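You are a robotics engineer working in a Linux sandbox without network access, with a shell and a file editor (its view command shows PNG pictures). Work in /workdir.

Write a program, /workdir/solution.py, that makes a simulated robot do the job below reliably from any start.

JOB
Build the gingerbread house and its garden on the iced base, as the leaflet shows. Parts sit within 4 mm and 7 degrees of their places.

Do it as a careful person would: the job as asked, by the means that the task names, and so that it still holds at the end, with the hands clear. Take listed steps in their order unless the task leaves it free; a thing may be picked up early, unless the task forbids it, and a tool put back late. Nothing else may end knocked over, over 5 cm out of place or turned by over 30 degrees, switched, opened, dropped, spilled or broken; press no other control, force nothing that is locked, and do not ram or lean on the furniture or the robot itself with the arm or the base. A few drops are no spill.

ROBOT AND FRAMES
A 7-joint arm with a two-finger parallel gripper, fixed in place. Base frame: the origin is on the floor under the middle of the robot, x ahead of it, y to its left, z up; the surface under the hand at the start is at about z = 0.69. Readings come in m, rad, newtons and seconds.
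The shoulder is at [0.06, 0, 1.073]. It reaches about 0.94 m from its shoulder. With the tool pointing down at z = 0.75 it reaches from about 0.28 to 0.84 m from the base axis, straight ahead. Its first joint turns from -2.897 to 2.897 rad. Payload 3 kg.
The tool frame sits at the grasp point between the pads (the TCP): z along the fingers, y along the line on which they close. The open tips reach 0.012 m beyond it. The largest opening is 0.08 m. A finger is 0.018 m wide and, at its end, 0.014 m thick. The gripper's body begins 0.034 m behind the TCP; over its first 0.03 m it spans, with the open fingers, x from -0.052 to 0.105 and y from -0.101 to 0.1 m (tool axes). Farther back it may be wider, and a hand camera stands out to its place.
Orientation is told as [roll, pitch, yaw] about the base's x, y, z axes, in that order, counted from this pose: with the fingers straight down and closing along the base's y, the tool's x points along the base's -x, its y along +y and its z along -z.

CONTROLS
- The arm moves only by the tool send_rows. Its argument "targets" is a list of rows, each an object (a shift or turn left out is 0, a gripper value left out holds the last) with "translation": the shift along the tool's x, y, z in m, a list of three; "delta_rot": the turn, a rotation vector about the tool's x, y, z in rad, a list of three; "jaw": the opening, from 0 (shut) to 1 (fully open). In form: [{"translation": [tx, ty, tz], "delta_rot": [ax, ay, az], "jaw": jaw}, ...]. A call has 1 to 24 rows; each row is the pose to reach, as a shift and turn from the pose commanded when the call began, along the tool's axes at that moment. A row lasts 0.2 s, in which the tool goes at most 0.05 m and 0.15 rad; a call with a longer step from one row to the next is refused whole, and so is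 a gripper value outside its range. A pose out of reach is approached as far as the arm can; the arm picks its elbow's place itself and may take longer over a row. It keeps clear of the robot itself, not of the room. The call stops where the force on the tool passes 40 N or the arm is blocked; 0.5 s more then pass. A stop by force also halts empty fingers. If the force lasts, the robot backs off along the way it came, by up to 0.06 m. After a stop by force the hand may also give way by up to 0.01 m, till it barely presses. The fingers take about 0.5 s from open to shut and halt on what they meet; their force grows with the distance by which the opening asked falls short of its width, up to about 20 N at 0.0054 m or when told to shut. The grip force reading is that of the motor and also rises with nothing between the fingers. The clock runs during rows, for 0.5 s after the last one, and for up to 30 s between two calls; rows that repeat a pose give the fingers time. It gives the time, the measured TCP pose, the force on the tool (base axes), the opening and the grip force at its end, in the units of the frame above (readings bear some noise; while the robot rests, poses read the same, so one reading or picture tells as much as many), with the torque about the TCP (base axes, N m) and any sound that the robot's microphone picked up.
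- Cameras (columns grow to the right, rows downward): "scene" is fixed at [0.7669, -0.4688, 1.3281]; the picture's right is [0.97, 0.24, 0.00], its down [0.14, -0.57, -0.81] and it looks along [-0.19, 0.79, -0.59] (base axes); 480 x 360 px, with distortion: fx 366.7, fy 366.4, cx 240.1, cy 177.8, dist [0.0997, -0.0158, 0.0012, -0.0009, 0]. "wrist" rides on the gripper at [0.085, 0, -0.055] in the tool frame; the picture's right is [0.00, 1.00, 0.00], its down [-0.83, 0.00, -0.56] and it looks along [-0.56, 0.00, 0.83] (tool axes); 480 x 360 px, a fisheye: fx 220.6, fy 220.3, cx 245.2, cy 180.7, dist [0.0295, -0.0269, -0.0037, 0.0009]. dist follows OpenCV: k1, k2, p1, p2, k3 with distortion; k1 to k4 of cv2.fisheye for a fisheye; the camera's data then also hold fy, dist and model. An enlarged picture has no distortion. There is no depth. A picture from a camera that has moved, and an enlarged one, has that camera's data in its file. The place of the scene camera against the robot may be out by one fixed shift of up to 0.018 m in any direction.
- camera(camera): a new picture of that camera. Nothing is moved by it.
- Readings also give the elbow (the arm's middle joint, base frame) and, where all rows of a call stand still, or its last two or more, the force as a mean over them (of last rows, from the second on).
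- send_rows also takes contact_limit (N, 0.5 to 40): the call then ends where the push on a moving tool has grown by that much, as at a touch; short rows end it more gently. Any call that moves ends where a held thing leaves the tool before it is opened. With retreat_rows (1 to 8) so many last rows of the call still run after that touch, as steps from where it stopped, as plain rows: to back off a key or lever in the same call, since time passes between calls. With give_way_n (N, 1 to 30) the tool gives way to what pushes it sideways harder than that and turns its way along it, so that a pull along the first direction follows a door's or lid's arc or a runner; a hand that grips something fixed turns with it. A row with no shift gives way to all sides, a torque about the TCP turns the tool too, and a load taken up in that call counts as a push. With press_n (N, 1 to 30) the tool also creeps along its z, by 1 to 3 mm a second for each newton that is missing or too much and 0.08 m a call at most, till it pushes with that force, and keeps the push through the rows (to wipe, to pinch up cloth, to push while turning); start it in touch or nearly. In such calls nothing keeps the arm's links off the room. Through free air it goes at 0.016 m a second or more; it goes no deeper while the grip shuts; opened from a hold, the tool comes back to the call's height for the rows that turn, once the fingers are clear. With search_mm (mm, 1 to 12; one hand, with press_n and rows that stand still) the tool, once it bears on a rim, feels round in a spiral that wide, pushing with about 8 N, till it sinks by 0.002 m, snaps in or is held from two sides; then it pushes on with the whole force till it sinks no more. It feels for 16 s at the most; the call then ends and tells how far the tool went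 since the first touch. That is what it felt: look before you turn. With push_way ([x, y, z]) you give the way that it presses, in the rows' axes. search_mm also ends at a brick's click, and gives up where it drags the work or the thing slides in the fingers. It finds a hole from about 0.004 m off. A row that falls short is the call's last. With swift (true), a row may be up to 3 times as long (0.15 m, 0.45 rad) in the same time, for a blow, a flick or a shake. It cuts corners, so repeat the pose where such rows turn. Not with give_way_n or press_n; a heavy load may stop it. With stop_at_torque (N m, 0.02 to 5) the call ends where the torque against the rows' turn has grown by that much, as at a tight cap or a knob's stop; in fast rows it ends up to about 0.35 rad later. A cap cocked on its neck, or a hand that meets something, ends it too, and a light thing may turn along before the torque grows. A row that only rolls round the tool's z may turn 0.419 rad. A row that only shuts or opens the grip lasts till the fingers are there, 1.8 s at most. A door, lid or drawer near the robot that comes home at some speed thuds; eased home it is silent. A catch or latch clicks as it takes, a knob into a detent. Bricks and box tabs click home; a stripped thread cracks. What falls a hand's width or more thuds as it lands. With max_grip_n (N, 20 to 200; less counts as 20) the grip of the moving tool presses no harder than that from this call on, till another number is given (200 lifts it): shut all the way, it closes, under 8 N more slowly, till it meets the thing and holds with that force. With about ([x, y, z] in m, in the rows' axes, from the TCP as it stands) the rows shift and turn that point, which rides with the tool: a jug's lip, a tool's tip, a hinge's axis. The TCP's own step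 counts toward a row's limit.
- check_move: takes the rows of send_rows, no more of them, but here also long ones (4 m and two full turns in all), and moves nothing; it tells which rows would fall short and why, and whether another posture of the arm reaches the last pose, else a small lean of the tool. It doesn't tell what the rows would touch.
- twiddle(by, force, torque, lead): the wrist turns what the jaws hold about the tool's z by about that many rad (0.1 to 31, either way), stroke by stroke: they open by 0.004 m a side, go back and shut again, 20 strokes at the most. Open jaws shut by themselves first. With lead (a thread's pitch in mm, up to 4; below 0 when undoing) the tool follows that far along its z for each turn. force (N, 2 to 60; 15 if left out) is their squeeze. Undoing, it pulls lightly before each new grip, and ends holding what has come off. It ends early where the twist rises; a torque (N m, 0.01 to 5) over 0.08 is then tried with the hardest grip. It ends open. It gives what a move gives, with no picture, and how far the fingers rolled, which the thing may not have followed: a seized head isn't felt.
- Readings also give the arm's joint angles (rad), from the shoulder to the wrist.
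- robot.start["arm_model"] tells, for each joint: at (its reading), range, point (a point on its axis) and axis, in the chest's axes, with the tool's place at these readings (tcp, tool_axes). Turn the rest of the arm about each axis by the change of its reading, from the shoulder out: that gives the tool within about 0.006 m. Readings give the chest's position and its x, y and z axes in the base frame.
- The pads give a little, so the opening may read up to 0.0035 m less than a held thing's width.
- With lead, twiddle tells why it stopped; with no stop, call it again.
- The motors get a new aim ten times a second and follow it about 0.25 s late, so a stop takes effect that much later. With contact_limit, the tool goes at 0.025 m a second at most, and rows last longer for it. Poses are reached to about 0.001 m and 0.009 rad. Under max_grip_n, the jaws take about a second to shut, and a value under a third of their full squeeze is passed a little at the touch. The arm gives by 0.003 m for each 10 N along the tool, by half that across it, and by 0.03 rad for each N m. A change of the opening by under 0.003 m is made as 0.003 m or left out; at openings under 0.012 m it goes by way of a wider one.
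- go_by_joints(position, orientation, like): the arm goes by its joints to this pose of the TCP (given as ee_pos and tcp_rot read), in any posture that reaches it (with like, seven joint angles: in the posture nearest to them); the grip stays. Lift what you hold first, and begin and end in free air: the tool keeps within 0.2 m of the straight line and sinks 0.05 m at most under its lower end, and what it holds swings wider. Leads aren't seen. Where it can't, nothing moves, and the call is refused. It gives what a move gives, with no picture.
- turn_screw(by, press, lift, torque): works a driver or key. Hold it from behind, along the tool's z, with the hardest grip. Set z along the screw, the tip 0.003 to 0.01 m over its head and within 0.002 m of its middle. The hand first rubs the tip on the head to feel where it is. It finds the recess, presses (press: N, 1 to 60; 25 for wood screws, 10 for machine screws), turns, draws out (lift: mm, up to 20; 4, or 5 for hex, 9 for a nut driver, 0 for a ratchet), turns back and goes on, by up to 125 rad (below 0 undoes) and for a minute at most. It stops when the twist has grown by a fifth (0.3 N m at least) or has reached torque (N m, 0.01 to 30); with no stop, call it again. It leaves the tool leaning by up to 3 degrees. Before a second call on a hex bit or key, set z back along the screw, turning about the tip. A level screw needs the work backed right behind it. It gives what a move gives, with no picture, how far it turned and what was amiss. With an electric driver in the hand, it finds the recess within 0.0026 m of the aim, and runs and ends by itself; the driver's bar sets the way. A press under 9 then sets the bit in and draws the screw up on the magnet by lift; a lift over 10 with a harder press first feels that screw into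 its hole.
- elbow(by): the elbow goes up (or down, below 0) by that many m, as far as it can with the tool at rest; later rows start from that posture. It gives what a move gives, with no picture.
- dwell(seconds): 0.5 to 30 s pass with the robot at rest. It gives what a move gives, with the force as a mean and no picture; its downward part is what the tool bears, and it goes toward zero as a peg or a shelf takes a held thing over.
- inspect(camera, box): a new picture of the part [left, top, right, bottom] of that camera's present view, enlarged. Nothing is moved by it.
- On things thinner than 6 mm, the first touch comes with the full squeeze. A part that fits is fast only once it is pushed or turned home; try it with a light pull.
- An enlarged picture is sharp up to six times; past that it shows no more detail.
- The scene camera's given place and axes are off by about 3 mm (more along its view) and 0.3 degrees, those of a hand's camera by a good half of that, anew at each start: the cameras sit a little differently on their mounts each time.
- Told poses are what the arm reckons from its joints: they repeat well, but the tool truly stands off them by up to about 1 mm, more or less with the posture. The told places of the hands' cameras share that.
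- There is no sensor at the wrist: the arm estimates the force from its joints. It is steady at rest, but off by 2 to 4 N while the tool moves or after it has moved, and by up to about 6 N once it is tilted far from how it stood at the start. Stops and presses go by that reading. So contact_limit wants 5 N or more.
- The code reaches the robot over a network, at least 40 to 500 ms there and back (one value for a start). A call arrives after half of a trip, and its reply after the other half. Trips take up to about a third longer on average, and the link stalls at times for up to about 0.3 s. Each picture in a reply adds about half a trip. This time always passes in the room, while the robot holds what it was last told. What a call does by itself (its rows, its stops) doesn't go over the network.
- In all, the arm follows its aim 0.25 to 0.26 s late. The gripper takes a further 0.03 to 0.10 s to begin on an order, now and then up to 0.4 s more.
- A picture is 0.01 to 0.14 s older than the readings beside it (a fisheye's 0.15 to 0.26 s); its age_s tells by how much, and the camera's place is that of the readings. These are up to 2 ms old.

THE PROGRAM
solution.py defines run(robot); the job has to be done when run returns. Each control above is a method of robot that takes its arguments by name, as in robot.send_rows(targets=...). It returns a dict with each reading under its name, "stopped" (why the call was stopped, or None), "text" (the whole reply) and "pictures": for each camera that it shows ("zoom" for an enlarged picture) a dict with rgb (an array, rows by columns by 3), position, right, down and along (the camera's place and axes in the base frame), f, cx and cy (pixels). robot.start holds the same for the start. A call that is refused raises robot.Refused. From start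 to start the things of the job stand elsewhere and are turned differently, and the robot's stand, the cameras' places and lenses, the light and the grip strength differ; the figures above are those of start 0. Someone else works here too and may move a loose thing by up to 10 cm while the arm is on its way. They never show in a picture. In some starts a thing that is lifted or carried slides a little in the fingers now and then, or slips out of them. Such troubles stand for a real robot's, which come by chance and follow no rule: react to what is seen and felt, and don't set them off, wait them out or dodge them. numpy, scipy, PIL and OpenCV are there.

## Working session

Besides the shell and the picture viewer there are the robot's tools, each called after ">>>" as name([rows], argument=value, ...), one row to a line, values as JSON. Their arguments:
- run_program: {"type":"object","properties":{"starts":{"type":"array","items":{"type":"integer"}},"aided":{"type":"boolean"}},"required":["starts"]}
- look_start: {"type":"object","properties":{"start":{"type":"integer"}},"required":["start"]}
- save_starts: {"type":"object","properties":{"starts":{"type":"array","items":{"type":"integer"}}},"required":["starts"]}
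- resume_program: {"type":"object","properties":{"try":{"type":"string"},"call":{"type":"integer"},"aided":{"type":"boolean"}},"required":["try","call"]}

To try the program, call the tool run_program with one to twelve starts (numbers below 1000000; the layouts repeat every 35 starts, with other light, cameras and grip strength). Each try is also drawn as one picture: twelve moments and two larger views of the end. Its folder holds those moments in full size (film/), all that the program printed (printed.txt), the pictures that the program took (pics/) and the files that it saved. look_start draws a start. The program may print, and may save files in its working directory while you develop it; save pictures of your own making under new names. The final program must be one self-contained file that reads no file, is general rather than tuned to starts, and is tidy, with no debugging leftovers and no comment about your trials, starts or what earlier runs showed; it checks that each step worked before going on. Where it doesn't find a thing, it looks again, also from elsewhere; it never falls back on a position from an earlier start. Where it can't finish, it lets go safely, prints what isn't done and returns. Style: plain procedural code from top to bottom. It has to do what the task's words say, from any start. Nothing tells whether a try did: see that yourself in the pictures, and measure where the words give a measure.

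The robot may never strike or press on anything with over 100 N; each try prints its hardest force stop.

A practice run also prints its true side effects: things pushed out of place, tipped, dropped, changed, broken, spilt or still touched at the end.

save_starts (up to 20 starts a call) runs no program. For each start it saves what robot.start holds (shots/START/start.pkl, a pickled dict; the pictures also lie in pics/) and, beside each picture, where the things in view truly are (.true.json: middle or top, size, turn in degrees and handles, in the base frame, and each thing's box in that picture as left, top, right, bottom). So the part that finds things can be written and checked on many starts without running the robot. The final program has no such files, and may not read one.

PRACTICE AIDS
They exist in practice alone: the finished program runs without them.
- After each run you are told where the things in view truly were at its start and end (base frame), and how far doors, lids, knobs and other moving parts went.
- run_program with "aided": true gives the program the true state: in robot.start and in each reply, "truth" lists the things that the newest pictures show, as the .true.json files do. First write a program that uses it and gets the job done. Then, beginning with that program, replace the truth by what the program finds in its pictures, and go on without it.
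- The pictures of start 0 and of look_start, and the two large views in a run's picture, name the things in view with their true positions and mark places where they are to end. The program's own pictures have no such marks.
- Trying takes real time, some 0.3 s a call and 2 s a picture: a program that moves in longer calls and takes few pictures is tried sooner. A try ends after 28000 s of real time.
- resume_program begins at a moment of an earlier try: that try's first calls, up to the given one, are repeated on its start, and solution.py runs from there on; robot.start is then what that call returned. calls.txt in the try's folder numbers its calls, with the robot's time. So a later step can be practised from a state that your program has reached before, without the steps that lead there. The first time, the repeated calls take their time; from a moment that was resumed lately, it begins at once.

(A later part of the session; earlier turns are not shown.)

```bash
cd /workdir; cat src/c_arm.py src/d_base.py
```

```text
# ---------------------------------------------------------------- moving the arm

def tool():
    reading = STATE['reading']
    return shift(*1000 * np.array(reading['ee_pos'])) @ turn('xyz', np.degrees(reading['tcp_rot'])) @ FINGERS_DOWN


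def opening():
    return 1000 * STATE['reading']['width']


def as_rows(poses):
    rows = []
    for pose in poses:
        step = inv(STATE['aim']) @ pose
        rows.append({'translation': (step[:3, 3] / 1000).tolist(),
                     'delta_rot': Rotation.from_matrix(step[:3, :3]).as_rotvec().tolist()})
    return rows


def cut_up(spots, stride, swing):
    """The way through the spots, in steps of at most stride mm and swing degrees."""
    way = [spots[0]]
    for spot in spots[1:]:
        leg = spot - way[-1]
        count = max(1, int(np.ceil(max(norm(leg[:3]) / stride, norm(leg[3:]) / swing))))
        way += list(np.linspace(way[-1], spot, count + 1)[1:])
    return way[1:]


def go(*spots, stride=44, gap=None, **options):
    """Moves through the spots, with the jaws going to the gap if one is given. False if the tool was stopped.

    Where the arm falls a little short, it is asked to go on from there.
    """
    way, shortfalls = cut_up([spot_of(STATE['aim']), *spots], stride, 7.5), 0
    while way:
        poses = [pose_of(spot) for spot in way[:24]]
        rows = as_rows(poses)
        if gap is not None:
            rows = [dict(row, jaw=min(gap / 80, 1.)) for row in rows]
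        STATE['reading'] = STATE['robot'].send_rows(targets=rows, **options)
        misses = [norm(tool()[:3, 3] - pose[:3, 3]) + 3 * angle_between(tool(), pose) for pose in poses]
        if STATE['reading']['stopped'] or misses[-1] > 10 or 'out of reach' in STATE['reading']['text']:
            STATE['aim'], shortfalls = tool(), shortfalls + 1
            if STATE['reading']['stopped'] or min(misses) > 14 or shortfalls > 5:
                return False
            way = cut_up([spot_of(tool()), *way[np.argmin(misses):]], stride, 7.5)
        else:
            STATE['aim'], way = poses[-1], way[24:]
    return True


def go_up(height, **options):
    return go(moved(spot_of(STATE['aim']), (0, 0, height)), **options)


def set_jaws(gap, rows, **options):
    STATE['reading'] = STATE['robot'].send_rows(targets=[{'jaw': min(gap / 80, 1.)}] * rows, **options)


def reachable(*spots):
    """Asks the robot whether it can pass through the spots from where it stands."""
    way = [spot_of(STATE['aim'])]
    for spot in cut_up([*way, *spots], 600, 80):
        way += [spot] if norm(spot - way[-1]) > 1 else []
    try:
        reply = STATE['robot'].check_move(targets=as_rows([pose_of(spot) for spot in way[1:] or way]))
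    except STATE['robot'].Refused:
        return False
    return not reply.get('would fall short')


def posture(spot):
    """With the elbow up: the wrist's distance from the shoulder, and how far the hand is bent down from the forearm.

    The arm is straight at 720 mm and folded up at about 250 mm; the wrist meets its stop at -33 degrees.
    """
    pose = pose_of(spot)
    flange, fingers = apply(pose, [0, 0, -207]) - SHOULDER, pose[:3, 2]
    across = flange - flange @ fingers * fingers
    wrist = flange - 88 * across / norm(across)
    reach, out = norm(wrist), wrist[:2] / norm(wrist[:2])
    forearm = np.arccos(min(1, (reach ** 2 + 393 ** 2 - 327 ** 2) / (786 * reach))) - np.arcsin(wrist[2] / reach)
    return reach, np.degrees(np.arctan2(-fingers[2], fingers[:2] @ out) - forearm) - 12


def unwind(always=False):
    """Raises the elbow; an arm that has got twisted first goes to a plain posture high above the table."""
    joints = STATE['reading']['joint angles']
    if always or abs(joints[2]) > 1 or abs(joints[4]) > 1.4 or joints[5] < -.1:
        go(at_height(spot_of(STATE['aim']), 1060))
        note('unwind', np.round(joints, 2), tool()[:3, 3].round(), STATE['reading']['joint angles'])
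        direction = bearing(tool()[:3, 3])
        position = SHOULDER + apply(turn('z', direction), [420, 0, 0])
        try:
            STATE['reading'] = STATE['robot'].go_by_joints(
                position=(position / 1000).tolist(), orientation=[0, 0, np.radians(direction + 45)],
                like=[np.radians(direction), 0, 0, 2.2, 0, .9, -.8])
            STATE['aim'] = tool()
        except STATE['robot'].Refused:
            note('REFUSED go_by_joints')
            go(np.r_[position, spot_of(STATE['aim'])[3:]])
        note('unwound', tool()[:3, 3].round(), STATE['reading']['joint angles'])
    STATE['reading'] = STATE['robot'].elbow(by=.3)


# ---------------------------------------------------------------- cameras

def as_view(picture, camera):
    pose = shift(*1000 * np.array(picture['position']))
    pose[:3, :3] = Rotation.from_matrix(np.array([picture['right'], picture['down'], picture['along']]).T).as_matrix()
    return dict(picture, pose=pose, camera=camera, tool=tool(), gap=opening())


def project(view, points):
    """The pixels of points; those behind the camera land far outside the picture."""
    seen = apply(inv(view['pose'] @ STATE['mount'][view['camera']]), points)
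    flat = seen[..., :2] / np.maximum(seen[..., 2:], 1e-3)
    radius = norm(flat, axis=-1, keepdims=True) + 1e-9
    if view.get('model') == 'fisheye':
        angle = np.arctan(radius)
        flat = flat / radius * angle * np.polyval([*view['dist'][::-1], 1], angle ** 2)
    elif view.get('dist') is not None:
        flat = flat * np.polyval([view['dist'][1], view['dist'][0], 1], np.minimum(radius, 1) ** 2)
    return flat * [view['f'], view.get('fy', view['f'])] + [view['cx'], view['cy']]


def sample(image, pixels, outside=0.):
    pixels = pixels.clip(-9, 999).astype(np.float32)
    return cv2.remap(image, pixels[..., 0], pixels[..., 1], cv2.INTER_LINEAR, borderValue=outside)


def photo(camera='wrist'):
    return as_view(STATE['robot'].camera(camera=camera)['pictures'][camera], camera)


def close_up(points):
    """An enlarged picture of the wrist camera that shows the points, or the whole picture if they are out of view."""
    view = as_view(STATE['robot'].start['pictures']['wrist'], 'wrist')
    pixels = project(dict(view, pose=tool() @ STATE['wrist camera']), points)
    middle, half = (pixels.min(0) + pixels.max(0)) / 2, max(40, .55 * np.ptp(pixels, axis=0).max() + 5)
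    box = np.r_[middle - half, middle + half].clip(0, [480, 360, 480, 360]).round().astype(int)
    if min(box[2:] - box[:2]) < 30:
        return photo()
    return as_view(STATE['robot'].inspect(camera='wrist', box=box.tolist())['pictures']['zoom'], 'wrist')


def viewpoint(point, yaw, tilt, distance, above=0):
    """The spot from which the wrist camera sees a point at a distance, some degrees above the picture's middle."""
    pose = pose_of([0, 0, 0, yaw, tilt, 0])
    ahead = apply(pose @ STATE['wrist camera'] @ turn('x', above), [0, 0, distance])
    return spot_of(shift(*(point - ahead)) @ pose)


# ---------------------------------------------------------------- the iced base

def base_rims():
    """Points on the rims of the icing, around its slots, its holes and itself, and the ways onto the icing there."""
    rims = []
    for x, y, length, width, step in [(*slot, 2) for slot in SLOTS] + [(0, -35, 260, 200, 8)]:
        for side in (-1, 1):
            way = side if step == 2 else -side
            rims += [(x + t - length / 2, y + side * width / 2, 0, 0, way, 0) for t in np.arange(2, length - 1.9, step)]
            rims += [(x + side * length / 2, y + t - width / 2, 0, way, 0, 0) for t in np.arange(2, width - 1.9, step)]
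    for x, y, diameter in HOLES:
        for a in np.arange(20) * np.pi / 10:
            rims.append((x + diameter / 2 * np.cos(a), y + diameter / 2 * np.sin(a), 0, np.cos(a), np.sin(a), 0))
    return np.array(rims)[:, :3], np.array(rims)[:, 3:]


def on_plate(x, y):
    return (PLATE_X[0] < x) & (x < PLATE_X[1]) & (PLATE_Y[0] < y) & (y < PLATE_Y[1])


def base_corners(house):
    return apply(house, [(x, y, 0) for x in PLATE_X for y in PLATE_Y])


def detail(image):
    return cv2.GaussianBlur(image, (0, 0), .7) - cv2.GaussianBlur(image, (0, 0), 3)


def match_base(view):
    """The best match of the base's pattern in a picture laid flat on the table: its score and house frame."""
    xs, ys, near = np.arange(-400, 1000, 4.), np.arange(-1000, 1000, 4.), np.arange(-160, 161, 4.)
    flat = detail(sample(view['rgb'].min(2).astype(np.float32), project(view, grid(xs, ys, ICING_HEIGHT)), 100.))
    flat /= np.sqrt(cv2.GaussianBlur(flat ** 2, (0, 0), 15) + 9)
    x, y, _ = np.moveaxis(grid(np.arange(-200., 201), np.arange(-200., 201), 0), -1, 0)
    icing = np.where(on_plate(x, y), 1, .6)
    for a, b, length, width in SLOTS:
        icing[(abs(x - a) < length / 2) & (abs(y - b) < width / 2)] = 0
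    for a, b, diameter in HOLES:
        icing[np.hypot(x - a, y - b) < diameter / 2] = 0
    icing = cv2.GaussianBlur(icing.astype(np.float32), (0, 0), 1.5)
    best = (0, None)
    for yaw in range(0, 360, 3):
        pattern = detail(sample(icing, apply(turn('z', -yaw), grid(near, near, 0))[..., :2] + [200, 165], .6))
        _, score, _, (column, row) = cv2.minMaxLoc(cv2.filter2D(flat, -1, pattern / norm(pattern) / 65))
        if score > best[0]:
            best = score, shift(xs[column], ys[row], ICING_HEIGHT) @ turn('z', yaw) @ shift(0, 35, 0)
    return best


def find_edges(image, pixels, outward, reach):
    """Where the image falls off along the outward lines through the pixels, and by how much."""
    steps = np.arange(-reach - 2.5, reach + 2.51, .5)
    lines = pixels[:, None] + steps[:, None] * outward[:, None]
    profile = map_coordinates(image, [lines[..., 1], lines[..., 0]], order=1, cval=np.nan)
    fall, steps = np.nan_to_num(profile[:, :-10] - profile[:, 10:]), steps[5:-5]
    peak = (fall * (1 - .3 * np.abs(steps) / reach)).argmax(1)
    height = fall[np.arange(len(fall)), peak]
    weight = np.maximum(fall - height[:, None] / 2, 0) * (np.abs(steps - steps[peak, None]) < 4) + 1e-9
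    offset = (weight * steps).sum(1) / weight.sum(1)
    return pixels + offset[:, None] * outward, height


def fit_base(view, house, reaches, slack):
    """Fits the house frame to the rims in one picture; also gives how many rim points agree, and how many show."""
    points, outward = base_rims()
    mask = open_view(view).copy()
    for part in STATE['parts']:
        mask &= 1 - cv2.dilate(covered_by(view, part), np.ones((7, 7)))
    shown = sample(mask, project(view, apply(house, points))[None])[0] > 0
    if shown.sum() < 20:
        return house, 0, shown.sum()
    points, outward, values = points[shown], outward[shown], np.zeros(6)
    darkness = -np.log(view['rgb'].min(2) + 60.)

    def pixels(values, step=0):
        return project(view, apply(house @ nudge(values * slack), points + step))

    def misses(values):
        return np.r_[((pixels(values) - edges) * across).sum(1)[height > .18], values]

    for reach in reaches:
        across = (pixels(values, np.cross(outward, [0, 0, .1])) - pixels(values))[:, ::-1] * [1, -1]
        across *= (np.sign((across * (pixels(values, .1 * outward) - pixels(values))).sum(1))
                   / (norm(across, axis=1) + 1e-9))[:, None]
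        edges, height = find_edges(darkness, pixels(values), across, reach)
        values = least_squares(misses, values, loss='soft_l1', f_scale=max(.4, reach / 8)).x
    return house @ nudge(values * slack), (np.abs(misses(values)[:-6]) < 1).sum(), len(points)


def find_base():
    """Finds the base roughly, sweeping the hand over the table if the first pictures do not show it."""
    views = [as_view(picture, camera) for camera, picture in STATE['robot'].start['pictures'].items()]
    start = bearing(tool()[:3, 3])
    for direction in sorted(range(-105, 106, 35), key=lambda direction: abs(direction - start)):
        score, house = max((match_base(view) for view in views), key=lambda match: match[0])
        if score > .6:
            return house
        go(at_height(spot_of(STATE['aim']), 1080))
        for step in np.linspace(bearing(tool()[:3, 3]), direction, 6)[1:]:
            go(np.r_[apply(turn('z', step), [400, 0, 0]) + SHOULDER, step, 0, 0])
        views = [photo(), photo('scene')]
    return None


def calibrate(house):
    """Looks at the base from several sides, to measure it and the wrist camera's mount. False if that fails."""
    sightings = []
    for swing, tilt, distance in ((0, 10, 300), (-80, 0, 280), (-80, 10, 160), (-30, 35, 230), (40, -10, 300),
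                                  (110, 10, 280), (100, 10, 160)):
        middle = apply(house, [0, -35, 0])
        spot = viewpoint(middle, bearing(middle) + swing, tilt, distance, 20)
        if not (reachable(spot) and go(spot, spot, spot, gap=80)):
            continue
        if not sightings:
            house = match_base(photo())[1]
        view = close_up(base_corners(house))
        seen, agreeing, _ = fit_base(view, house, (12, 8, 5, 3, 2), np.array([20, 20, 20, 20, 20, 50]))
        if agreeing > len(base_rims()[0]) / 2:
            house = shift(*seen[:3, 3]) @ turn('z', heading(seen))
            STATE['white']['wrist'] = icing_colour(view, seen)
            sightings.append((view['pose'], inv(view['pose']) @ seen))
    if len(sightings) < 3:
        return False

    def misses(values):
        errors = [inv(camera @ nudge(values[6:])) @ house @ nudge(values[:6]) @ inv(seen) for camera, seen in sightings]
        return np.concatenate([np.r_[error[:3, 3] / .3, Rotation.from_matrix(error[:3, :3]).as_rotvec() / .0015]
                               for error in errors] + [values / [20, 20, 20, .5, .5, 50, 1.5, 1.5, 1.5, 3, 3, 3]])

    values = least_squares(misses, np.zeros(12)).x
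    STATE['house'], STATE['mount']['wrist'] = house @ nudge(values[:6]), nudge(values[6:])
    return True


def icing_colour(view, house):
    icing = grid(np.linspace(*PLATE_X, 20)[1:-1], np.linspace(*PLATE_Y, 20)[1:-1], 0)
    return np.median(sample(view['rgb'], project(view, apply(house, icing))), axis=(0, 1))


def base_shift(view):
    """The house frame as a picture shows it, and how far the base's corners have gone; endless if it is not there."""
    house, agreeing, shown = fit_base(view, STATE['house'], (10, 6, 4, 2), np.array([5, 5, 0, 0, 0, 20]))
    note('base', small(inv(STATE['house']) @ house), agreeing, shown)
    if shown < 60:
        return STATE['house'], 0
    gone = norm(base_corners(house) - base_corners(STATE['house']), axis=1).max()
    return house, gone if agreeing > .45 * shown else np.inf


def follow_base(view):
    """Follows the base, with all that stands on it, if a picture from above shows that it has been shifted."""
    house, gone = base_shift(view)
    if gone > 8:
        score, house = match_base(photo())
        view = close_up(base_corners(house))
        house, agreeing, shown = fit_base(view, house, (12, 8, 5, 3, 2), np.array([20, 20, 0, 0, 0, 50]))
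        note('base sought', score, small(inv(STATE['house']) @ house), agreeing, shown)
        house[2, 3], gone = STATE['house'][2, 3], gone if agreeing > max(60, .6 * shown) else 0
    if gone > 1.5:
        STATE['house'] = house
        for part in STATE['parts']:
            if part['place'] is not None:
                part['pose'] = house @ part['place']
```

```bash
cd /workdir; cat src/e_find.py
```

```text
# ---------------------------------------------------------------- finding the parts

STANDING, LYING = (5, 5, 0, 0, 0, 200), (4, 4, 3, 80, 80, 150)


def has_colour(view, colour):
    """How much each pixel has a colour, from 0 to 1."""
    if colour not in view:
        logs = np.log((cv2.GaussianBlur(view['rgb'], (0, 0), .6) + 8.) / (STATE['white'][view['camera']] + 8.))
        features = logs[..., 0] - logs[..., 1], logs[..., 2] - logs[..., 1], logs.max(2)
        depth = np.min([np.minimum(f - low, high - f) for f, (low, high) in zip(features, COLOURS[colour])], 0)
        view[colour] = (depth / .14 + .5).clip(0, 1).astype(np.float32)
    return view[colour]


def likeness(view, kind, distance):
    """How much each pixel has the colour of a kind of thing, with stripes and lines of icing filled in.

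    Dark seams are not taken for chocolate.
    """
    def disc(radius):
        return cv2.getStructuringElement(cv2.MORPH_ELLIPSE, [2 * int(radius * view['f'] / distance) + 3] * 2)

    image = has_colour(view, COLOUR_OF[kind])
    if kind == 'door':
        image = cv2.morphologyEx(image, cv2.MORPH_OPEN, disc(.3))
    return cv2.morphologyEx(image, cv2.MORPH_CLOSE, disc(5 if kind in ('ridge stick', 'door') else 1.6))


def silhouette(view, faces):
    mask = np.zeros(view['rgb'].shape[:2], np.uint8)
    ends = np.cumsum([len(face) for face in faces])[:-1]
    for pixels in np.split(project(view, np.vstack(faces)).clip(-3000, 3000), ends):
        cv2.fillPoly(mask, [(pixels * 16).astype(np.int32)], 1, shift=4)
    return mask


def open_view(view):
    """The pixels of a picture that neither the hand nor the rim of the lens covers."""
    if 'open' not in view:
        mask = (cv2.blur(view['rgb'].max(2), (7, 7)) > 15).astype(np.uint8)
        for box in hand_boxes(view['gap'])[:5 if view['camera'] == 'wrist' else None]:
            corners = box_corners(box)
            lines = np.linspace(corners[:, None], corners[None], 7).reshape(-1, 3)
            pixels = project(view, apply(view['tool'], lines)).clip(-3000, 3000)
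            cv2.fillConvexPoly(mask, cv2.convexHull(pixels.astype(np.int32)), 0)
        view['open'] = cv2.erode(mask, np.ones((7, 7)))
    return view['open']


def covered_by(view, thing):
    return cv2.dilate(silhouette(view, faces_of(thing)), np.ones((3, 3)))


def colour_volume(views, kind, cells):
    """For cells in the house frame, how much the pictures agree on a kind's colour where nothing known explains it."""
    volume = np.zeros(cells.shape[:3], np.float32)
    images = [np.dstack([view['free'] * likeness(view, kind, 250), view['free']]) for view in views]
    for level in range(len(cells)):
        sums = sum(view['nearness'][level][..., None] * sample(image, view['pixels'][level])
                   for view, image in zip(views, images))
        volume[level] = (sums[..., 0] / np.maximum(sums[..., 1], .4)) ** 2
    return volume


def vacant(cells):
    """Which cells in the house frame are not within the base, the walls of the house or a known thing."""
    solids = [(np.eye(4), (PLATE_X[0], PLATE_Y[0], MAT), (PLATE_X[1], PLATE_Y[1], 0))]
    if sum(part['place'] is not None for part in STATE['parts']) >= 4:
        solids.append((np.eye(4), (-48, -49, 0), (48, 49, 100)))
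    for part in STATE['parts']:
        body = SHAPES[part['kind']]['edges']
        solids.append((inv(part['pose']) @ STATE['house'], body.min(0), body.max(0)))
    empty = np.ones(cells.shape[:3], bool)
    for pose, low, high in solids:
        local = apply(pose.astype(np.float32), cells)
        empty &= ((local < low) | (local > high)).any(-1)
    return empty


def rests(kind, fallen):
    """The ways in which a kind rests in the house frame: upright on the mat, or else in all ways that it may land."""
    if not fallen or kind == 'post':
        return [shift(0, 0, MAT)]
    sides = [np.eye(4)] if kind in ('roof panel', 'ridge stick') else [turn('x', 90), np.eye(4)]
    sides += [turn('y', 90)] if kind in ('wall', 'door', 'fence') else []
    sides = [side @ shift(*-SHAPES[kind]['within'].mean(0)) for side in sides]
    return [shift(0, 0, floor - apply(side, SHAPES[kind]['skin'])[:, 2].min()) @ side
            for side in sides for floor in (MAT, 0, MAT + 6)[:3 if side is sides[0] else 2]]


def candidates(volume, cells, kind, rest):
    """The places where a part that rests in some way fits the colour volume best, as (score, pose)."""
    templates, floor = [], cells[0, 0, 0]
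    for name in ('within', 'around'):
        points = apply(rest, SHAPES[kind][name]) - [0, 0, floor[2]]
        if np.ptp(points[:, 2]) > 20:
            points = points[(abs((points[:, 2] + 3) % 6 - 3) <= 1.5) & (points[:, 2] > 8)]
        templates.append(points[::len(points) // 150 + 1])
    core = templates[0][norm(templates[0][:, :2], axis=1) < 9]
    column = volume.take(np.unique((core[:, 2] / 6).round().astype(int)), 0, mode='clip').mean(0)
    seeds = np.argwhere(cv2.dilate(column, np.ones((5, 5))) > .3)
    scores = []
    for yaw in range(0, 180 if rest[2, 2] > .5 else 360, 5):
        means = []
        for points in templates:
            x, y, z = (apply(turn('z', yaw), points) / [3, 3, 6]).round().astype(int).T
            means.append(volume.take(np.ravel_multi_index((z.clip(0), seeds[:, :1] + y, seeds[:, 1:] + x), volume.shape,
                                                          mode='clip')).mean(1))
        scores.append(means[0] - means[1])
    best, yaws, found = np.max(scores, 0), 5 * np.argmax(scores, 0), []
    while len(found) < 4 and best.max(initial=0) > .2:
        i = best.argmax()
        found.append((best[i], STATE['house'] @ shift(*cells[0][tuple(seeds[i])][:2], 0) @ turn('z', yaws[i]) @ rest))
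        best[norm(seeds - seeds[i], axis=1) < 9] = 0
    return found


def find_outline(view, image, pixels, outward, reach, scale):
    """Where, along the outward lines through the pixels, a contrast ends a stretch of the part's colour.

    The reach is in mm, the scale in pixels for each mm. Also tells on which lines there is such a place.
    """
    step = max(scale / 5, .5)
    steps = step * np.arange(-int(reach * scale / step) - 10, int(reach * scale / step) + 11)
    lines = pixels[:, None] + steps[:, None] * outward[:, None]
    like, logs = sample(image, lines), np.log(sample(view['rgb'], lines) + 8.)
    windows = sliding_window_view(like, 7, axis=1)
    ends = windows[:, :-10].max(2) - .7 * windows[:, 10:].mean(2)
    contrast = norm(logs[:, 10:-6] - logs[:, 6:-10], axis=2)
    steps = steps[8:-8]
    rating = ends * np.minimum(contrast, .8) ** .5 * (1 - .3 * np.abs(steps) / steps[-1]) + contrast / 20
    rows, peak = np.arange(len(lines)), rating.argmax(1)
    near = np.abs(steps - steps[peak, None]) < 3.5 * step
    weight = np.maximum(contrast - (contrast * near).max(1, keepdims=True) / 2, 0) * near + 1e-9
    offset = (weight * steps).sum(1) / weight.sum(1)
    return pixels + offset[:, None] * outward, (ends[rows, peak] > .5) & (contrast[rows, peak] > .1)


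def clear_view(view, part):
    """The pixels where a part's outline can be trusted: not on the hand, nor on things before it or of its colour."""
    def distance(thing):
        return norm(skin_of(thing).mean(0) - view['pose'][:3, 3])

    kind = part['kind']
    faces = [face for other in others_than(part)
             if COLOUR_OF[other['kind']] == COLOUR_OF[kind] or distance(other) < distance(part)
             for face in faces_of(other)]
    if COLOUR_OF[kind] == 'gingerbread':
        corners = base_corners(STATE['house'])[[0, 1, 3, 2, 0]]
        rim = np.vstack([np.linspace(one, other, 9) for one, other in zip(corners, corners[1:])])
        faces += [np.array([one, other, other + [0, 0, MAT], one + [0, 0, MAT]]) for one, other in zip(rim, rim[1:])]
    return open_view(view) & (1 - cv2.dilate(silhouette(view, faces), np.ones((11, 11))) if faces else 1)


def outline_pairs(view, image, mask, model, pose, reach, scale):
    """The points on a part's outline that have an edge near them in a picture, those edges and the ways outward.

    Also gives how many points of the outline show.
    """
    body = silhouette(view, [apply(pose, face) for face in model['faces']]).astype(np.float32)
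    body = cv2.GaussianBlur(body, (0, 0), 1.5)
    pixels = project(view, apply(pose, model['edges']))
    slope = np.stack([sample(cv2.Sobel(body, -1, 1 - i, i), pixels[None])[0] for i in (0, 1)], 1)
    across = (project(view, apply(pose, model['edges'] + model['along'])) - pixels)[:, ::-1] * [1, -1]
    across /= norm(across, axis=1, keepdims=True) + 1e-9
    rise = (slope * across).sum(1)
    shown = (abs(rise) > np.maximum(1, .8 * norm(slope, axis=1))) & (sample(body, pixels[None])[0] < .75)
    shown &= sample(mask, pixels[None])[0] > 0
    outward = -across[shown] * np.sign(rise[shown, None])
    if not shown.any():
        return model['edges'][shown], outward, outward, 0
    edges, good = find_outline(view, image, pixels[shown], outward, reach, scale)
    good &= sample(mask, edges[None])[0] > 0
    return model['edges'][shown][good], edges[good], outward[good], shown.sum()


def fit_part(views, part, pose, slack, reaches):
    """Fits a part's pose to its outline in the pictures, searching as far as the reaches, in mm.

    The slack tells how far it may shift (mm) and turn (mrad) about its middle, along the robot's axes. Also gives
    the share of the visible outline that agrees, and the number of points on that outline.
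    """
    kind, values = part['kind'], np.zeros(7)
    x, y, z = apply(inv(STATE['house']) @ pose, SHAPES[kind]['edges']).T
    in_holder = kind in HOLDERS and not part['fallen']
    bare = z > np.where(on_plate(x, y), -1 if part['fallen'] else 0, MAT + 10 if in_holder else -np.inf)
    model = dict(SHAPES[kind], edges=SHAPES[kind]['edges'][bare], along=SHAPES[kind]['along'][bare])
    middle = shift(*apply(pose, model['within'].mean(0)))
    distances = [norm(middle[:3, 3] - view['pose'][:3, 3]) for view in views]
    scales = [view['f'] / distance for view, distance in zip(views, distances)]
    images = [likeness(view, kind, distance) for view, distance in zip(views, distances)]
    masks = [clear_view(view, part) for view in views]

    def trial(values):
        return middle @ nudge(values[:6] * slack) @ inv(middle) @ pose

    def misses(values):
        at, bloat = trial(values), values[6] / 2
        return np.concatenate([((project(view, apply(at, points)) - edges) * outward).sum(1) + bloat
                               for view, (points, edges, outward, _) in zip(views, found)] + [2 * values])

    for reach in reaches:
        found = [outline_pairs(view, image, mask, model, trial(values), reach, scale)
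                 for view, image, mask, scale in zip(views, images, masks, scales)]
        values = least_squares(misses, values, loss='soft_l1', f_scale=max(.7, .5 * np.mean(scales))).x
    agreeing = (np.abs(misses(values)[:-7]) < max(1.5, .8 * np.mean(scales))).sum()
    shown = sum(entry[3] for entry in found)
    return trial(values), agreeing / (shown + 1), shown


def search(views, wanted, fallen):
    """Looks for parts of the wanted kinds, the large ones first, and adds them to the known parts."""
    cells = np.stack([grid(np.arange(-480, 480, 3.), np.arange(-270, 190, 3.), MAT + z) for z in range(3, 125, 6)])
    cells = cells.astype(np.float32)
    for view in views:
        layers = (apply(STATE['house'], layer) for layer in cells)
        view['pixels'], view['nearness'] = zip(*[
            (project(view, layer).clip(-9, 999).astype(np.float16),
             ((250 / norm(layer - view['pose'][:3, 3], axis=-1).clip(50)) ** 3).astype(np.float16)) for layer in layers])
        view['free'] = open_view(view).astype(np.float32)
        for part in STATE['parts']:
            view['free'] *= 1 - covered_by(view, part)
    if 'mat' not in STATE:
        mat = cv2.erode((colour_volume(views, 'mat', cells[:1])[0] > .5).astype(np.uint8), np.ones((5, 5)))
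        STATE['mat'] = cv2.convexHull(cells[0, ..., :2][mat > 0])
    for kind in [kind for kind in KINDS if kind in wanted]:
        rated, volume = [], colour_volume(views, kind, cells) * (vacant(cells) if fallen else 1)
        for lying in (False, True)[:1 + fallen]:
            for score, pose in [spot for rest in rests(kind, lying) for spot in candidates(volume, cells, kind, rest)]:
                if cv2.pointPolygonTest(STATE['mat'], tuple((inv(STATE['house']) @ pose)[:2, 3]), True) < -15:
                    score /= 1.5 if fallen else 3
                nearest = sorted(views, key=lambda view: norm(view['pose'][:3, 3] - pose[:3, 3]))[:4]
                slack, reaches = (LYING, (6, 4, 2)) if lying else ((3, 3, 0, 0, 0, 15), (4, 2))
                part = {'kind': kind, 'pose': pose, 'place': None, 'fallen': lying}
                part['pose'], share, _ = fit_part(nearest, part, pose, slack, reaches)
                rated.append((score * share, part, nearest))
        note(kind, sorted([round(r[0], 2) for r in rated])[::-1][:8])
        missing = wanted.count(kind)
        for rating, part, nearest in sorted(rated, key=lambda entry: -entry[0]):
            apart = all(norm(skin_of(part).mean(0) - skin_of(other).mean(0)) > 16 for other in STATE['parts'])
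            if missing and rating > (.25 if fallen else .15) and apart:
                missing -= 1
                middle = apply(part['pose'], grid(np.arange(-20, 21.), np.arange(40, 90.), 0)[..., [0, 2, 1]])
                part['pink'] = max(sample(has_colour(view, 'pink'), project(view, middle)).mean() for view in nearest)
                STATE['parts'].append(part)
                for view in views:
                    view['free'] *= 1 - covered_by(view, part)
```

```bash
cd /workdir; cat src/f_plan.py
```

```text
# ---------------------------------------------------------------- planning

@cache
def bounds():
    """Points in the house frame on the leaflet's board, on the wall behind it and beyond both ends of the mat."""
    board = apply(shift(0, 168, MAT) @ turn('x', 60), grid(np.arange(-255, 256, 10), np.arange(0, 301, 10), 0))
    wall = apply(shift(0, 335, MAT) @ turn('x', 90), grid(np.arange(-600, 601, 20), np.arange(0, 401, 20), 0))
    rims = grid([-465, 465], np.arange(-220, 335, 10), MAT + 30)
    return np.vstack([points.reshape(-1, 3) for points in (board, wall, rims)])


def obstacles(without=None):
    """Points on the icing, the parts and the holders, and on the bounds of the working room."""
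    icing = grid(np.arange(PLATE_X[0], PLATE_X[1] + 1, 5), np.arange(PLATE_Y[0], PLATE_Y[1] + 1, 5), 0)
    things = [skin_of(thing) for thing in others_than(without) + STATE['holders']]
    return np.vstack([apply(STATE['house'], icing.reshape(-1, 3)), apply(STATE['house'], bounds()), *things])


def box_distances(boxes, pose, points):
    """How far each box, given in the frame of a pose, stays from the points and the mat; 20 mm at the most."""
    local = apply(inv(pose), points)
    local = local[((local > boxes[:, :3].min(0) - 20) & (local < boxes[:, 3:].max(0) + 20)).all(1)]
    apart = np.maximum(boxes[:, None, :3] - local, local - boxes[:, None, 3:]).clip(0)
    lowest = pose[2, 3] + np.minimum(boxes[:, :3] * pose[2, :3], boxes[:, 3:] * pose[2, :3]).sum(1)
    return np.minimum(norm(apart, axis=-1).min(1, initial=20), lowest - STATE['house'][2, 3] - MAT)


def clearance(pose, gap, points):
    """The room around the hand; the fingers are allowed 4 mm less than the rest."""
    distances = box_distances(hand_boxes(gap), pose, points)
    return min(distances[:4].min() + 4, distances[4:].min())


def effort(spot):
    """Grows as the arm gets stretched or folded, or as its last joint nears a stop."""
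    twist, (reach, bend) = abs(spot[3] - bearing(spot) - 45), posture(spot)
    return (max(0, reach - 650) / 15 + max(0, 280 - reach) / 15 + max(0, twist - 125) / 12 + max(0, -bend) / 12
            + max(0, -22 - bend) / 3 + abs(spot[5]) / 4 + max(0, reach - 700) / 3 + 99 * (reach > 716))


def route(here, goal, gap, part=None, held=None):
    """The spots of a way up, across and down, no higher than the hand and a part held in it need."""
    points = obstacles(part)

    def free(spot):
        if part:
            body = SHAPES[part['kind']]['skin']
            box, pose = np.r_[body.min(0), body.max(0)][None], pose_of(spot) @ held
            if min(box_distances(box, shift(0, 0, -sag) @ pose, points)[0] for sag in (0, 20)) < 12:
                return False
        return all(clearance(pose_of(spot), jaws, points) >= 14 for jaws in (gap, 0))

    for height in np.arange(min(here[2], goal[2]), 1100, 15):
        start, end = at_height(here, max(here[2], height)), at_height(goal, max(goal[2], height))
        if all(free(spot) for spot in cut_up([start, start, end], 15, 8)[::-1]):
            break
    return [start, start, end, end, goal, goal]


def travel(goal, gap=None, part=None, held=None):
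    return go(*route(spot_of(STATE['aim']), goal, max(gap or 0, opening()), part, held), gap=gap)


def gap_for(width):
    return min(width + 12, 80)


@cache
def grasps(kind):
    """The ways to hold a kind of part, as (cost, width, pose of the tool in the part's frame, family)."""
    found = []
    for family, (width, frame, heights, offsets, tilts) in enumerate(GRIPS[kind]):
        for z, tilt in product(heights, tilts):
            tip = np.abs(apply(turn('y', tilt), [(9, 0, 12), (-9, 0, 12)])[:, 0]).max()
            lying = tip + 1.2 - SHAPES[kind]['skin'][:, 1].max()
            for x in offsets or (lying, lying - 4):
                awkward = tilt / 12 + abs(x) / 3 if offsets else tilts.index(tilt) / 2 + (x - lying) / 2
                found += [(5 * family + (z - heights[0]) / 2 + awkward, width,
                           frame @ pose_of([side * x, 0, z, 0, side * tilt, 0]), family)
                          for side in (1, -1)[:1 + bool(x or tilt)]]
    return found


def plans(part, source, goal):
    """Yields ways to move a part from a pose to a goal, the roomy and easy ones first."""
    kind, others = part['kind'], obstacles(part)
    choices = [grasp for grasp in grasps(kind) if part.get('missed', []).count(grasp[3]) < 2]
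    spins = range(0, 360, 15 if kind in ROUND else 180)
    poses = [[pose @ turn('z', spin) for spin in spins] for pose in (source, goal['pose'])]
    yaw, options = spot_of(STATE['aim'])[3], []
    poses[1] = [shift(0, 0, max(0, goal['seating'][2])) @ pose for pose in poses[1]]
    near = [others[norm(others - pose[:3, 3], axis=1) < 350] for pose in (source, goal['pose'])]

    @cache
    def room(end, spin, index):
        hand, gap = poses[end][spin] @ choices[index][2], gap_for(choices[index][1])
        least = clearance(hand, gap, near[end][::11])
        for back, rise in ((0, 0), (15, 0), (BACK_OFF, 0), (0, 15), (0, 40)):
            if least > 4.2:
                points = near[end] if rise else np.vstack([near[end], apply(poses[end][spin], SHAPES[kind]['skin'])])
                least = min(least, clearance(shift(0, 0, rise) @ hand @ shift(0, 0, -back), gap, points))
        return least

    def usable(end, grasp):
        hands = [(spin, pose @ grasp) for spin, pose in enumerate(poses[end])]
        spots = [(spin, spot_of(hand)) for spin, hand in hands if abs(hand[2, 1]) < .5 and hand[2, 2] < -.4]
        return [(effort(spot), spin, spot[3]) for spin, spot in spots]

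    for index, (cost, _, grasp, _) in enumerate(choices):
        picks = usable(0, grasp)
        options += [(cost + e0 + e1 + (abs(y0 - y1) + abs(y0 - yaw)) / 150, False, index, s0, s1)
                    for e1, s1, y1 in (usable(1, grasp) if picks else []) for e0, s0, y0 in picks if e0 + e1 < 99]
    heapify(options)
    while options:
        cost, weighed, index, s0, s1 = heappop(options)
        if weighed:
            _, width, grasp, family = choices[index]
            yield dict(goal, cost=cost, width=width, grasp=grasp, family=family, source=poses[0][s0],
                       room=(room(0, s0, index), room(1, s1, index)),  # DEV
                       spin=turn('z', spins[s1]))
        elif room(1, s1, index) > 4.2 and room(0, s0, index) > 4.2:
            tightness = max(0, 7.5 - min(room(0, s0, index), room(1, s1, index)))
            heappush(options, (cost + .6 * tightness ** 2, True, index, s0, s1))


def way_in(kind, held, plan):
    """The last spots of the way to a goal, from free air to a little above the seat."""
    target, height = plan['pose'] @ plan['spin'], plan['seating'][0] + 24

    def over(height, twist=0):
        return spot_of(shift(0, 0, height) @ target @ turn('z', twist) @ inv(held))

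    if kind == 'door' and plan['place'] is not None:
        return [moved(over(height), STATE['house'][:3, :3] @ (0, -22, 0)), over(height)]
    if kind == 'wall' and plan['place'] is not None:
        twist = min((30, -30), key=lambda twist: effort(over(42, twist)) + abs(over(42, twist)[3] - over(42)[3]) / 30)
        return [over(102, twist), over(42, twist), over(42), over(height)]
    return [over(height)]


def seats(part, place):
    """Yields the goals in which a part stands upright: its place, then the empty holders that take it."""
    kind = part['kind']
    uphill = shift(4 * np.sign(place[2, 0]), 0, 0) if kind == 'roof panel' else np.eye(4)
    yield {'pose': STATE['house'] @ place @ uphill, 'seating': SEATING[kind], 'place': place, 'fallen': False}
    for holder in sorted(STATE['holders'], key=lambda holder: (holder['for'] != kind, HOLDERS[holder['for']])):
        if all(norm(skin_of(other) - holder['pose'][:3, 3], axis=1).min() > 12 for other in STATE['parts']):
            if HOLDERS[holder['for']] >= HOLDERS.get(kind, 99) and (kind == holder['for'] or part['fallen']):
                yield {'pose': holder['pose'], 'seating': IN_HOLDER, 'place': None, 'fallen': kind != holder['for']}
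            if holder['for'] == 'gable' and kind == 'wall' and abs(part['pose'][2, 1]) > .7:
                for spin in (0, 180):
                    on_side = turn('z', spin) @ shift(-40.3, 0, 39.4) @ turn('y', 90)
                    yield {'pose': holder['pose'] @ on_side, 'seating': IN_HOLDER, 'place': None, 'fallen': True}


def laid_down(pose):
    return {'pose': pose, 'seating': ON_MAT, 'place': None, 'fallen': True}


def free_patches(part):
    """Yields poses in the house frame in which a part can lie free: on the mat, and a flat one on the icing too."""
    kind, points = part['kind'], apply(inv(STATE['house']), obstacles(part))
    for floor, count in ((MAT, 3), (0, 2 * (kind in HOLDERS))):
        things = KDTree(points[(floor + 1 < points[:, 2]) & (points[:, 2] < 150), :2])
        area = STATE['mat'] if floor else cv2.convexHull(base_corners(np.eye(4))[:, :2].astype(np.float32))

        def room(places):
            inside = [cv2.pointPolygonTest(area, tuple(place), True) for place in places]
            return np.minimum(things.query(places)[0], inside)

        patches = grid(np.arange(-460, 461, 10), np.arange(-260, 141, 10), 0).reshape(-1, 3)
        merit = room(patches[:, :2]).clip(None, 55) - abs(norm(apply(STATE['house'], patches)[:, :2], axis=1) - 560) / 20
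        for _ in range(count):
            patch = patches[merit.argmax()]
            merit[norm(patches - patch, axis=1) < 100] = -np.inf
            for yaw in range(0, 360, 45):
                pose = shift(*patch[:2], floor - MAT) @ turn('z', yaw) @ rests(kind, True)[0]
                if room(apply(pose, SHAPES[kind]['edges'][::9])[:, :2]).min() > 4:
                    yield pose


def stations(part, place):
    """Yields goals in free places from which a part may go on to a seat with a new grip, the most promising first."""
    stops = []
    for pose in [*free_patches(part), *(shift(x, y, 0) for x, y in LEDGES if part['kind'] in GUMDROPS)]:
        onward = (next(plans(part, STATE['house'] @ pose, seat), None) for seat in seats(part, place))
        stops += [(plan['cost'], STATE['house'] @ pose) for plan in islice(filter(None, onward), 2)]
    note('stops', [round(c, 1) for c, _ in stops])
    for pose in {pose.tobytes(): pose for _, pose in sorted(stops, key=lambda stop: stop[0])}.values():
        yield laid_down(pose)


def workable(part, source, goals):
    """The best plan from a pose to the first of the goals to which the arm can follow the whole way, or None."""
    for goal in goals:
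        tried = set()
        for plan in plans(part, source, goal):
            hand, held, gap = plan['source'] @ plan['grasp'], inv(plan['grasp']), gap_for(plan['width'])
            pick, put = spot_of(hand), spot_of(plan['pose'] @ plan['spin'] @ plan['grasp'])
            manner = tuple((np.r_[pick[3:], put[3:]] / [25, 7, 20, 25, 7, 20]).round())
            if manner in tried:
                continue
            tried.add(manner)
            last = way_in(part['kind'], held, plan)
            if reachable(*route(spot_of(STATE['aim']), spot_of(hand @ shift(0, 0, -BACK_OFF)), gap), pick,
                         *route(pick, last[0], gap, part, held), *last, put):
                note('plan', len(tried), round(plan['cost'], 1), np.round(plan['room'], 1), plan['width'], plan['grasp'][:3, 3].round(), pick.round(), put.round(), 'final' if plan['place'] is not None else 'STATION')
                return plan
            if len(tried) > 40:
                break
        note('no plan', len(tried))
    return None


def workable_plan(part, place):
    """A plan that takes a part to its place, to a holder, or else to a station from which it can go on; or None."""
    plan = workable(part, part['pose'], seats(part, place))
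    for station in [] if plan else stations(part, place):
        plan = workable(part, part['pose'], [station])
        if plan and workable(part, station['pose'], seats(part, place)):
            return plan
        plan = None
    return plan


def drags(part):
    """Yields short slides of a lying part, as lists of motions, that bring it to where there is room to grip it."""
    body, points = skin_of(part), obstacles(part)
    middle, blocking = body.mean(0), KDTree(points[points[:, 2] > body[:, 2].min() + 2.5])
    options = product((0, 25, 50, 80, 120), range(0, 360, 20), (0, 35, -35, 70, -70))
    rated = []
    for length, direction, spin in [option for option in options if option[0] or not option[1]][1:]:
        slide = apply(turn('z', direction), [length, 0, 0])
        way = [shift(*middle + share * slide) @ turn('z', share * spin) @ shift(*-middle)
               for share in np.linspace(0, 1, 3 + length // 15 + abs(spin) // 20)]
        ends = apply(inv(STATE['house']), [middle, middle + slide, middle + 1.25 * slide])
        if len(set(on_plate(*ends[:, :2].T))) == 1 and cv2.pointPolygonTest(STATE['mat'], ends[1, :2], True) > 0:
            if all(blocking.query(apply(motion, body), distance_upper_bound=9)[0].min() > 2.2 for motion in way[1:]):
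                end = way[-1] @ part['pose']
                plan = next(plans(part, end, laid_down(end)), None)
                rated += [(plan['cost'] + length / 15 + abs(spin) / 20, way)] if plan else []
    note('drags', len(rated))
    for _, way in sorted(rated, key=lambda entry: entry[0]):
        yield way


def workable_drag(part):
    """The spots along which the shut fingertips, set on top of a lying part, can drag it into the open; or None."""
    body, points = skin_of(part), obstacles(part)
    near = body[norm(body[:, :2] - body[:, :2].mean(0), axis=1) < 7]
    hands = [pose_of([*body[:, :2].mean(0), near[:, 2].max(), yaw, tilt, 0]) @ shift(9 * np.sign(tilt), 0, -12)
             for yaw in range(0, 360, 15) for tilt in (0, 15, -15, 30, -28, 42)] if len(near) else []
    hands = [hand for hand in hands if all(clearance(shift(0, 0, z) @ hand, 0, points) > 6.5 for z in (0, 20, 50))]
    hands.sort(key=lambda hand: effort(spot_of(hand)) + abs(spot_of(hand)[4]) / 8)
    for way in islice(drags(part), 12 if hands else 0):
        free = (hand for hand in hands if all(clearance(motion @ hand, 0, points) > 6.5 for motion in way))
        for hand in islice(free, 4):
            spots = np.array([spot_of(motion @ hand) for motion in way])
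            spots[:, 3] = np.unwrap(spots[:, 3], period=360)
            if reachable(*route(spot_of(STATE['aim']), moved(spots[0], (0, 0, 15)), 0), spots[0], spots[-1]):
                _LAST['drag'] = way[-1]
                return spots
    return None


def spot_above(thing, yaw, distances, slant=0, part=None):
    """A spot with this yaw from which the wrist camera looks down on a thing at about a slant, or None."""
    body, points = skin_of(thing), obstacles(part)
    top = np.r_[body[:, :2].mean(0), body[:, 2].max()]
    spots = [(abs(34 - tilt - above - slant) / 8 + distance / 50, viewpoint(top, yaw, tilt, distance, above))
             for tilt in (-15, 0, 15, 30, 45) for above in (19, 0) for distance in distances]
    for _, spot in sorted(spots, key=lambda entry: entry[0] + effort(entry[1]))[:20]:
        if clearance(pose_of(spot), 80, points) >= 15 and reachable(*route(spot_of(STATE['aim']), spot, 80)):
            return spot
    return None
```

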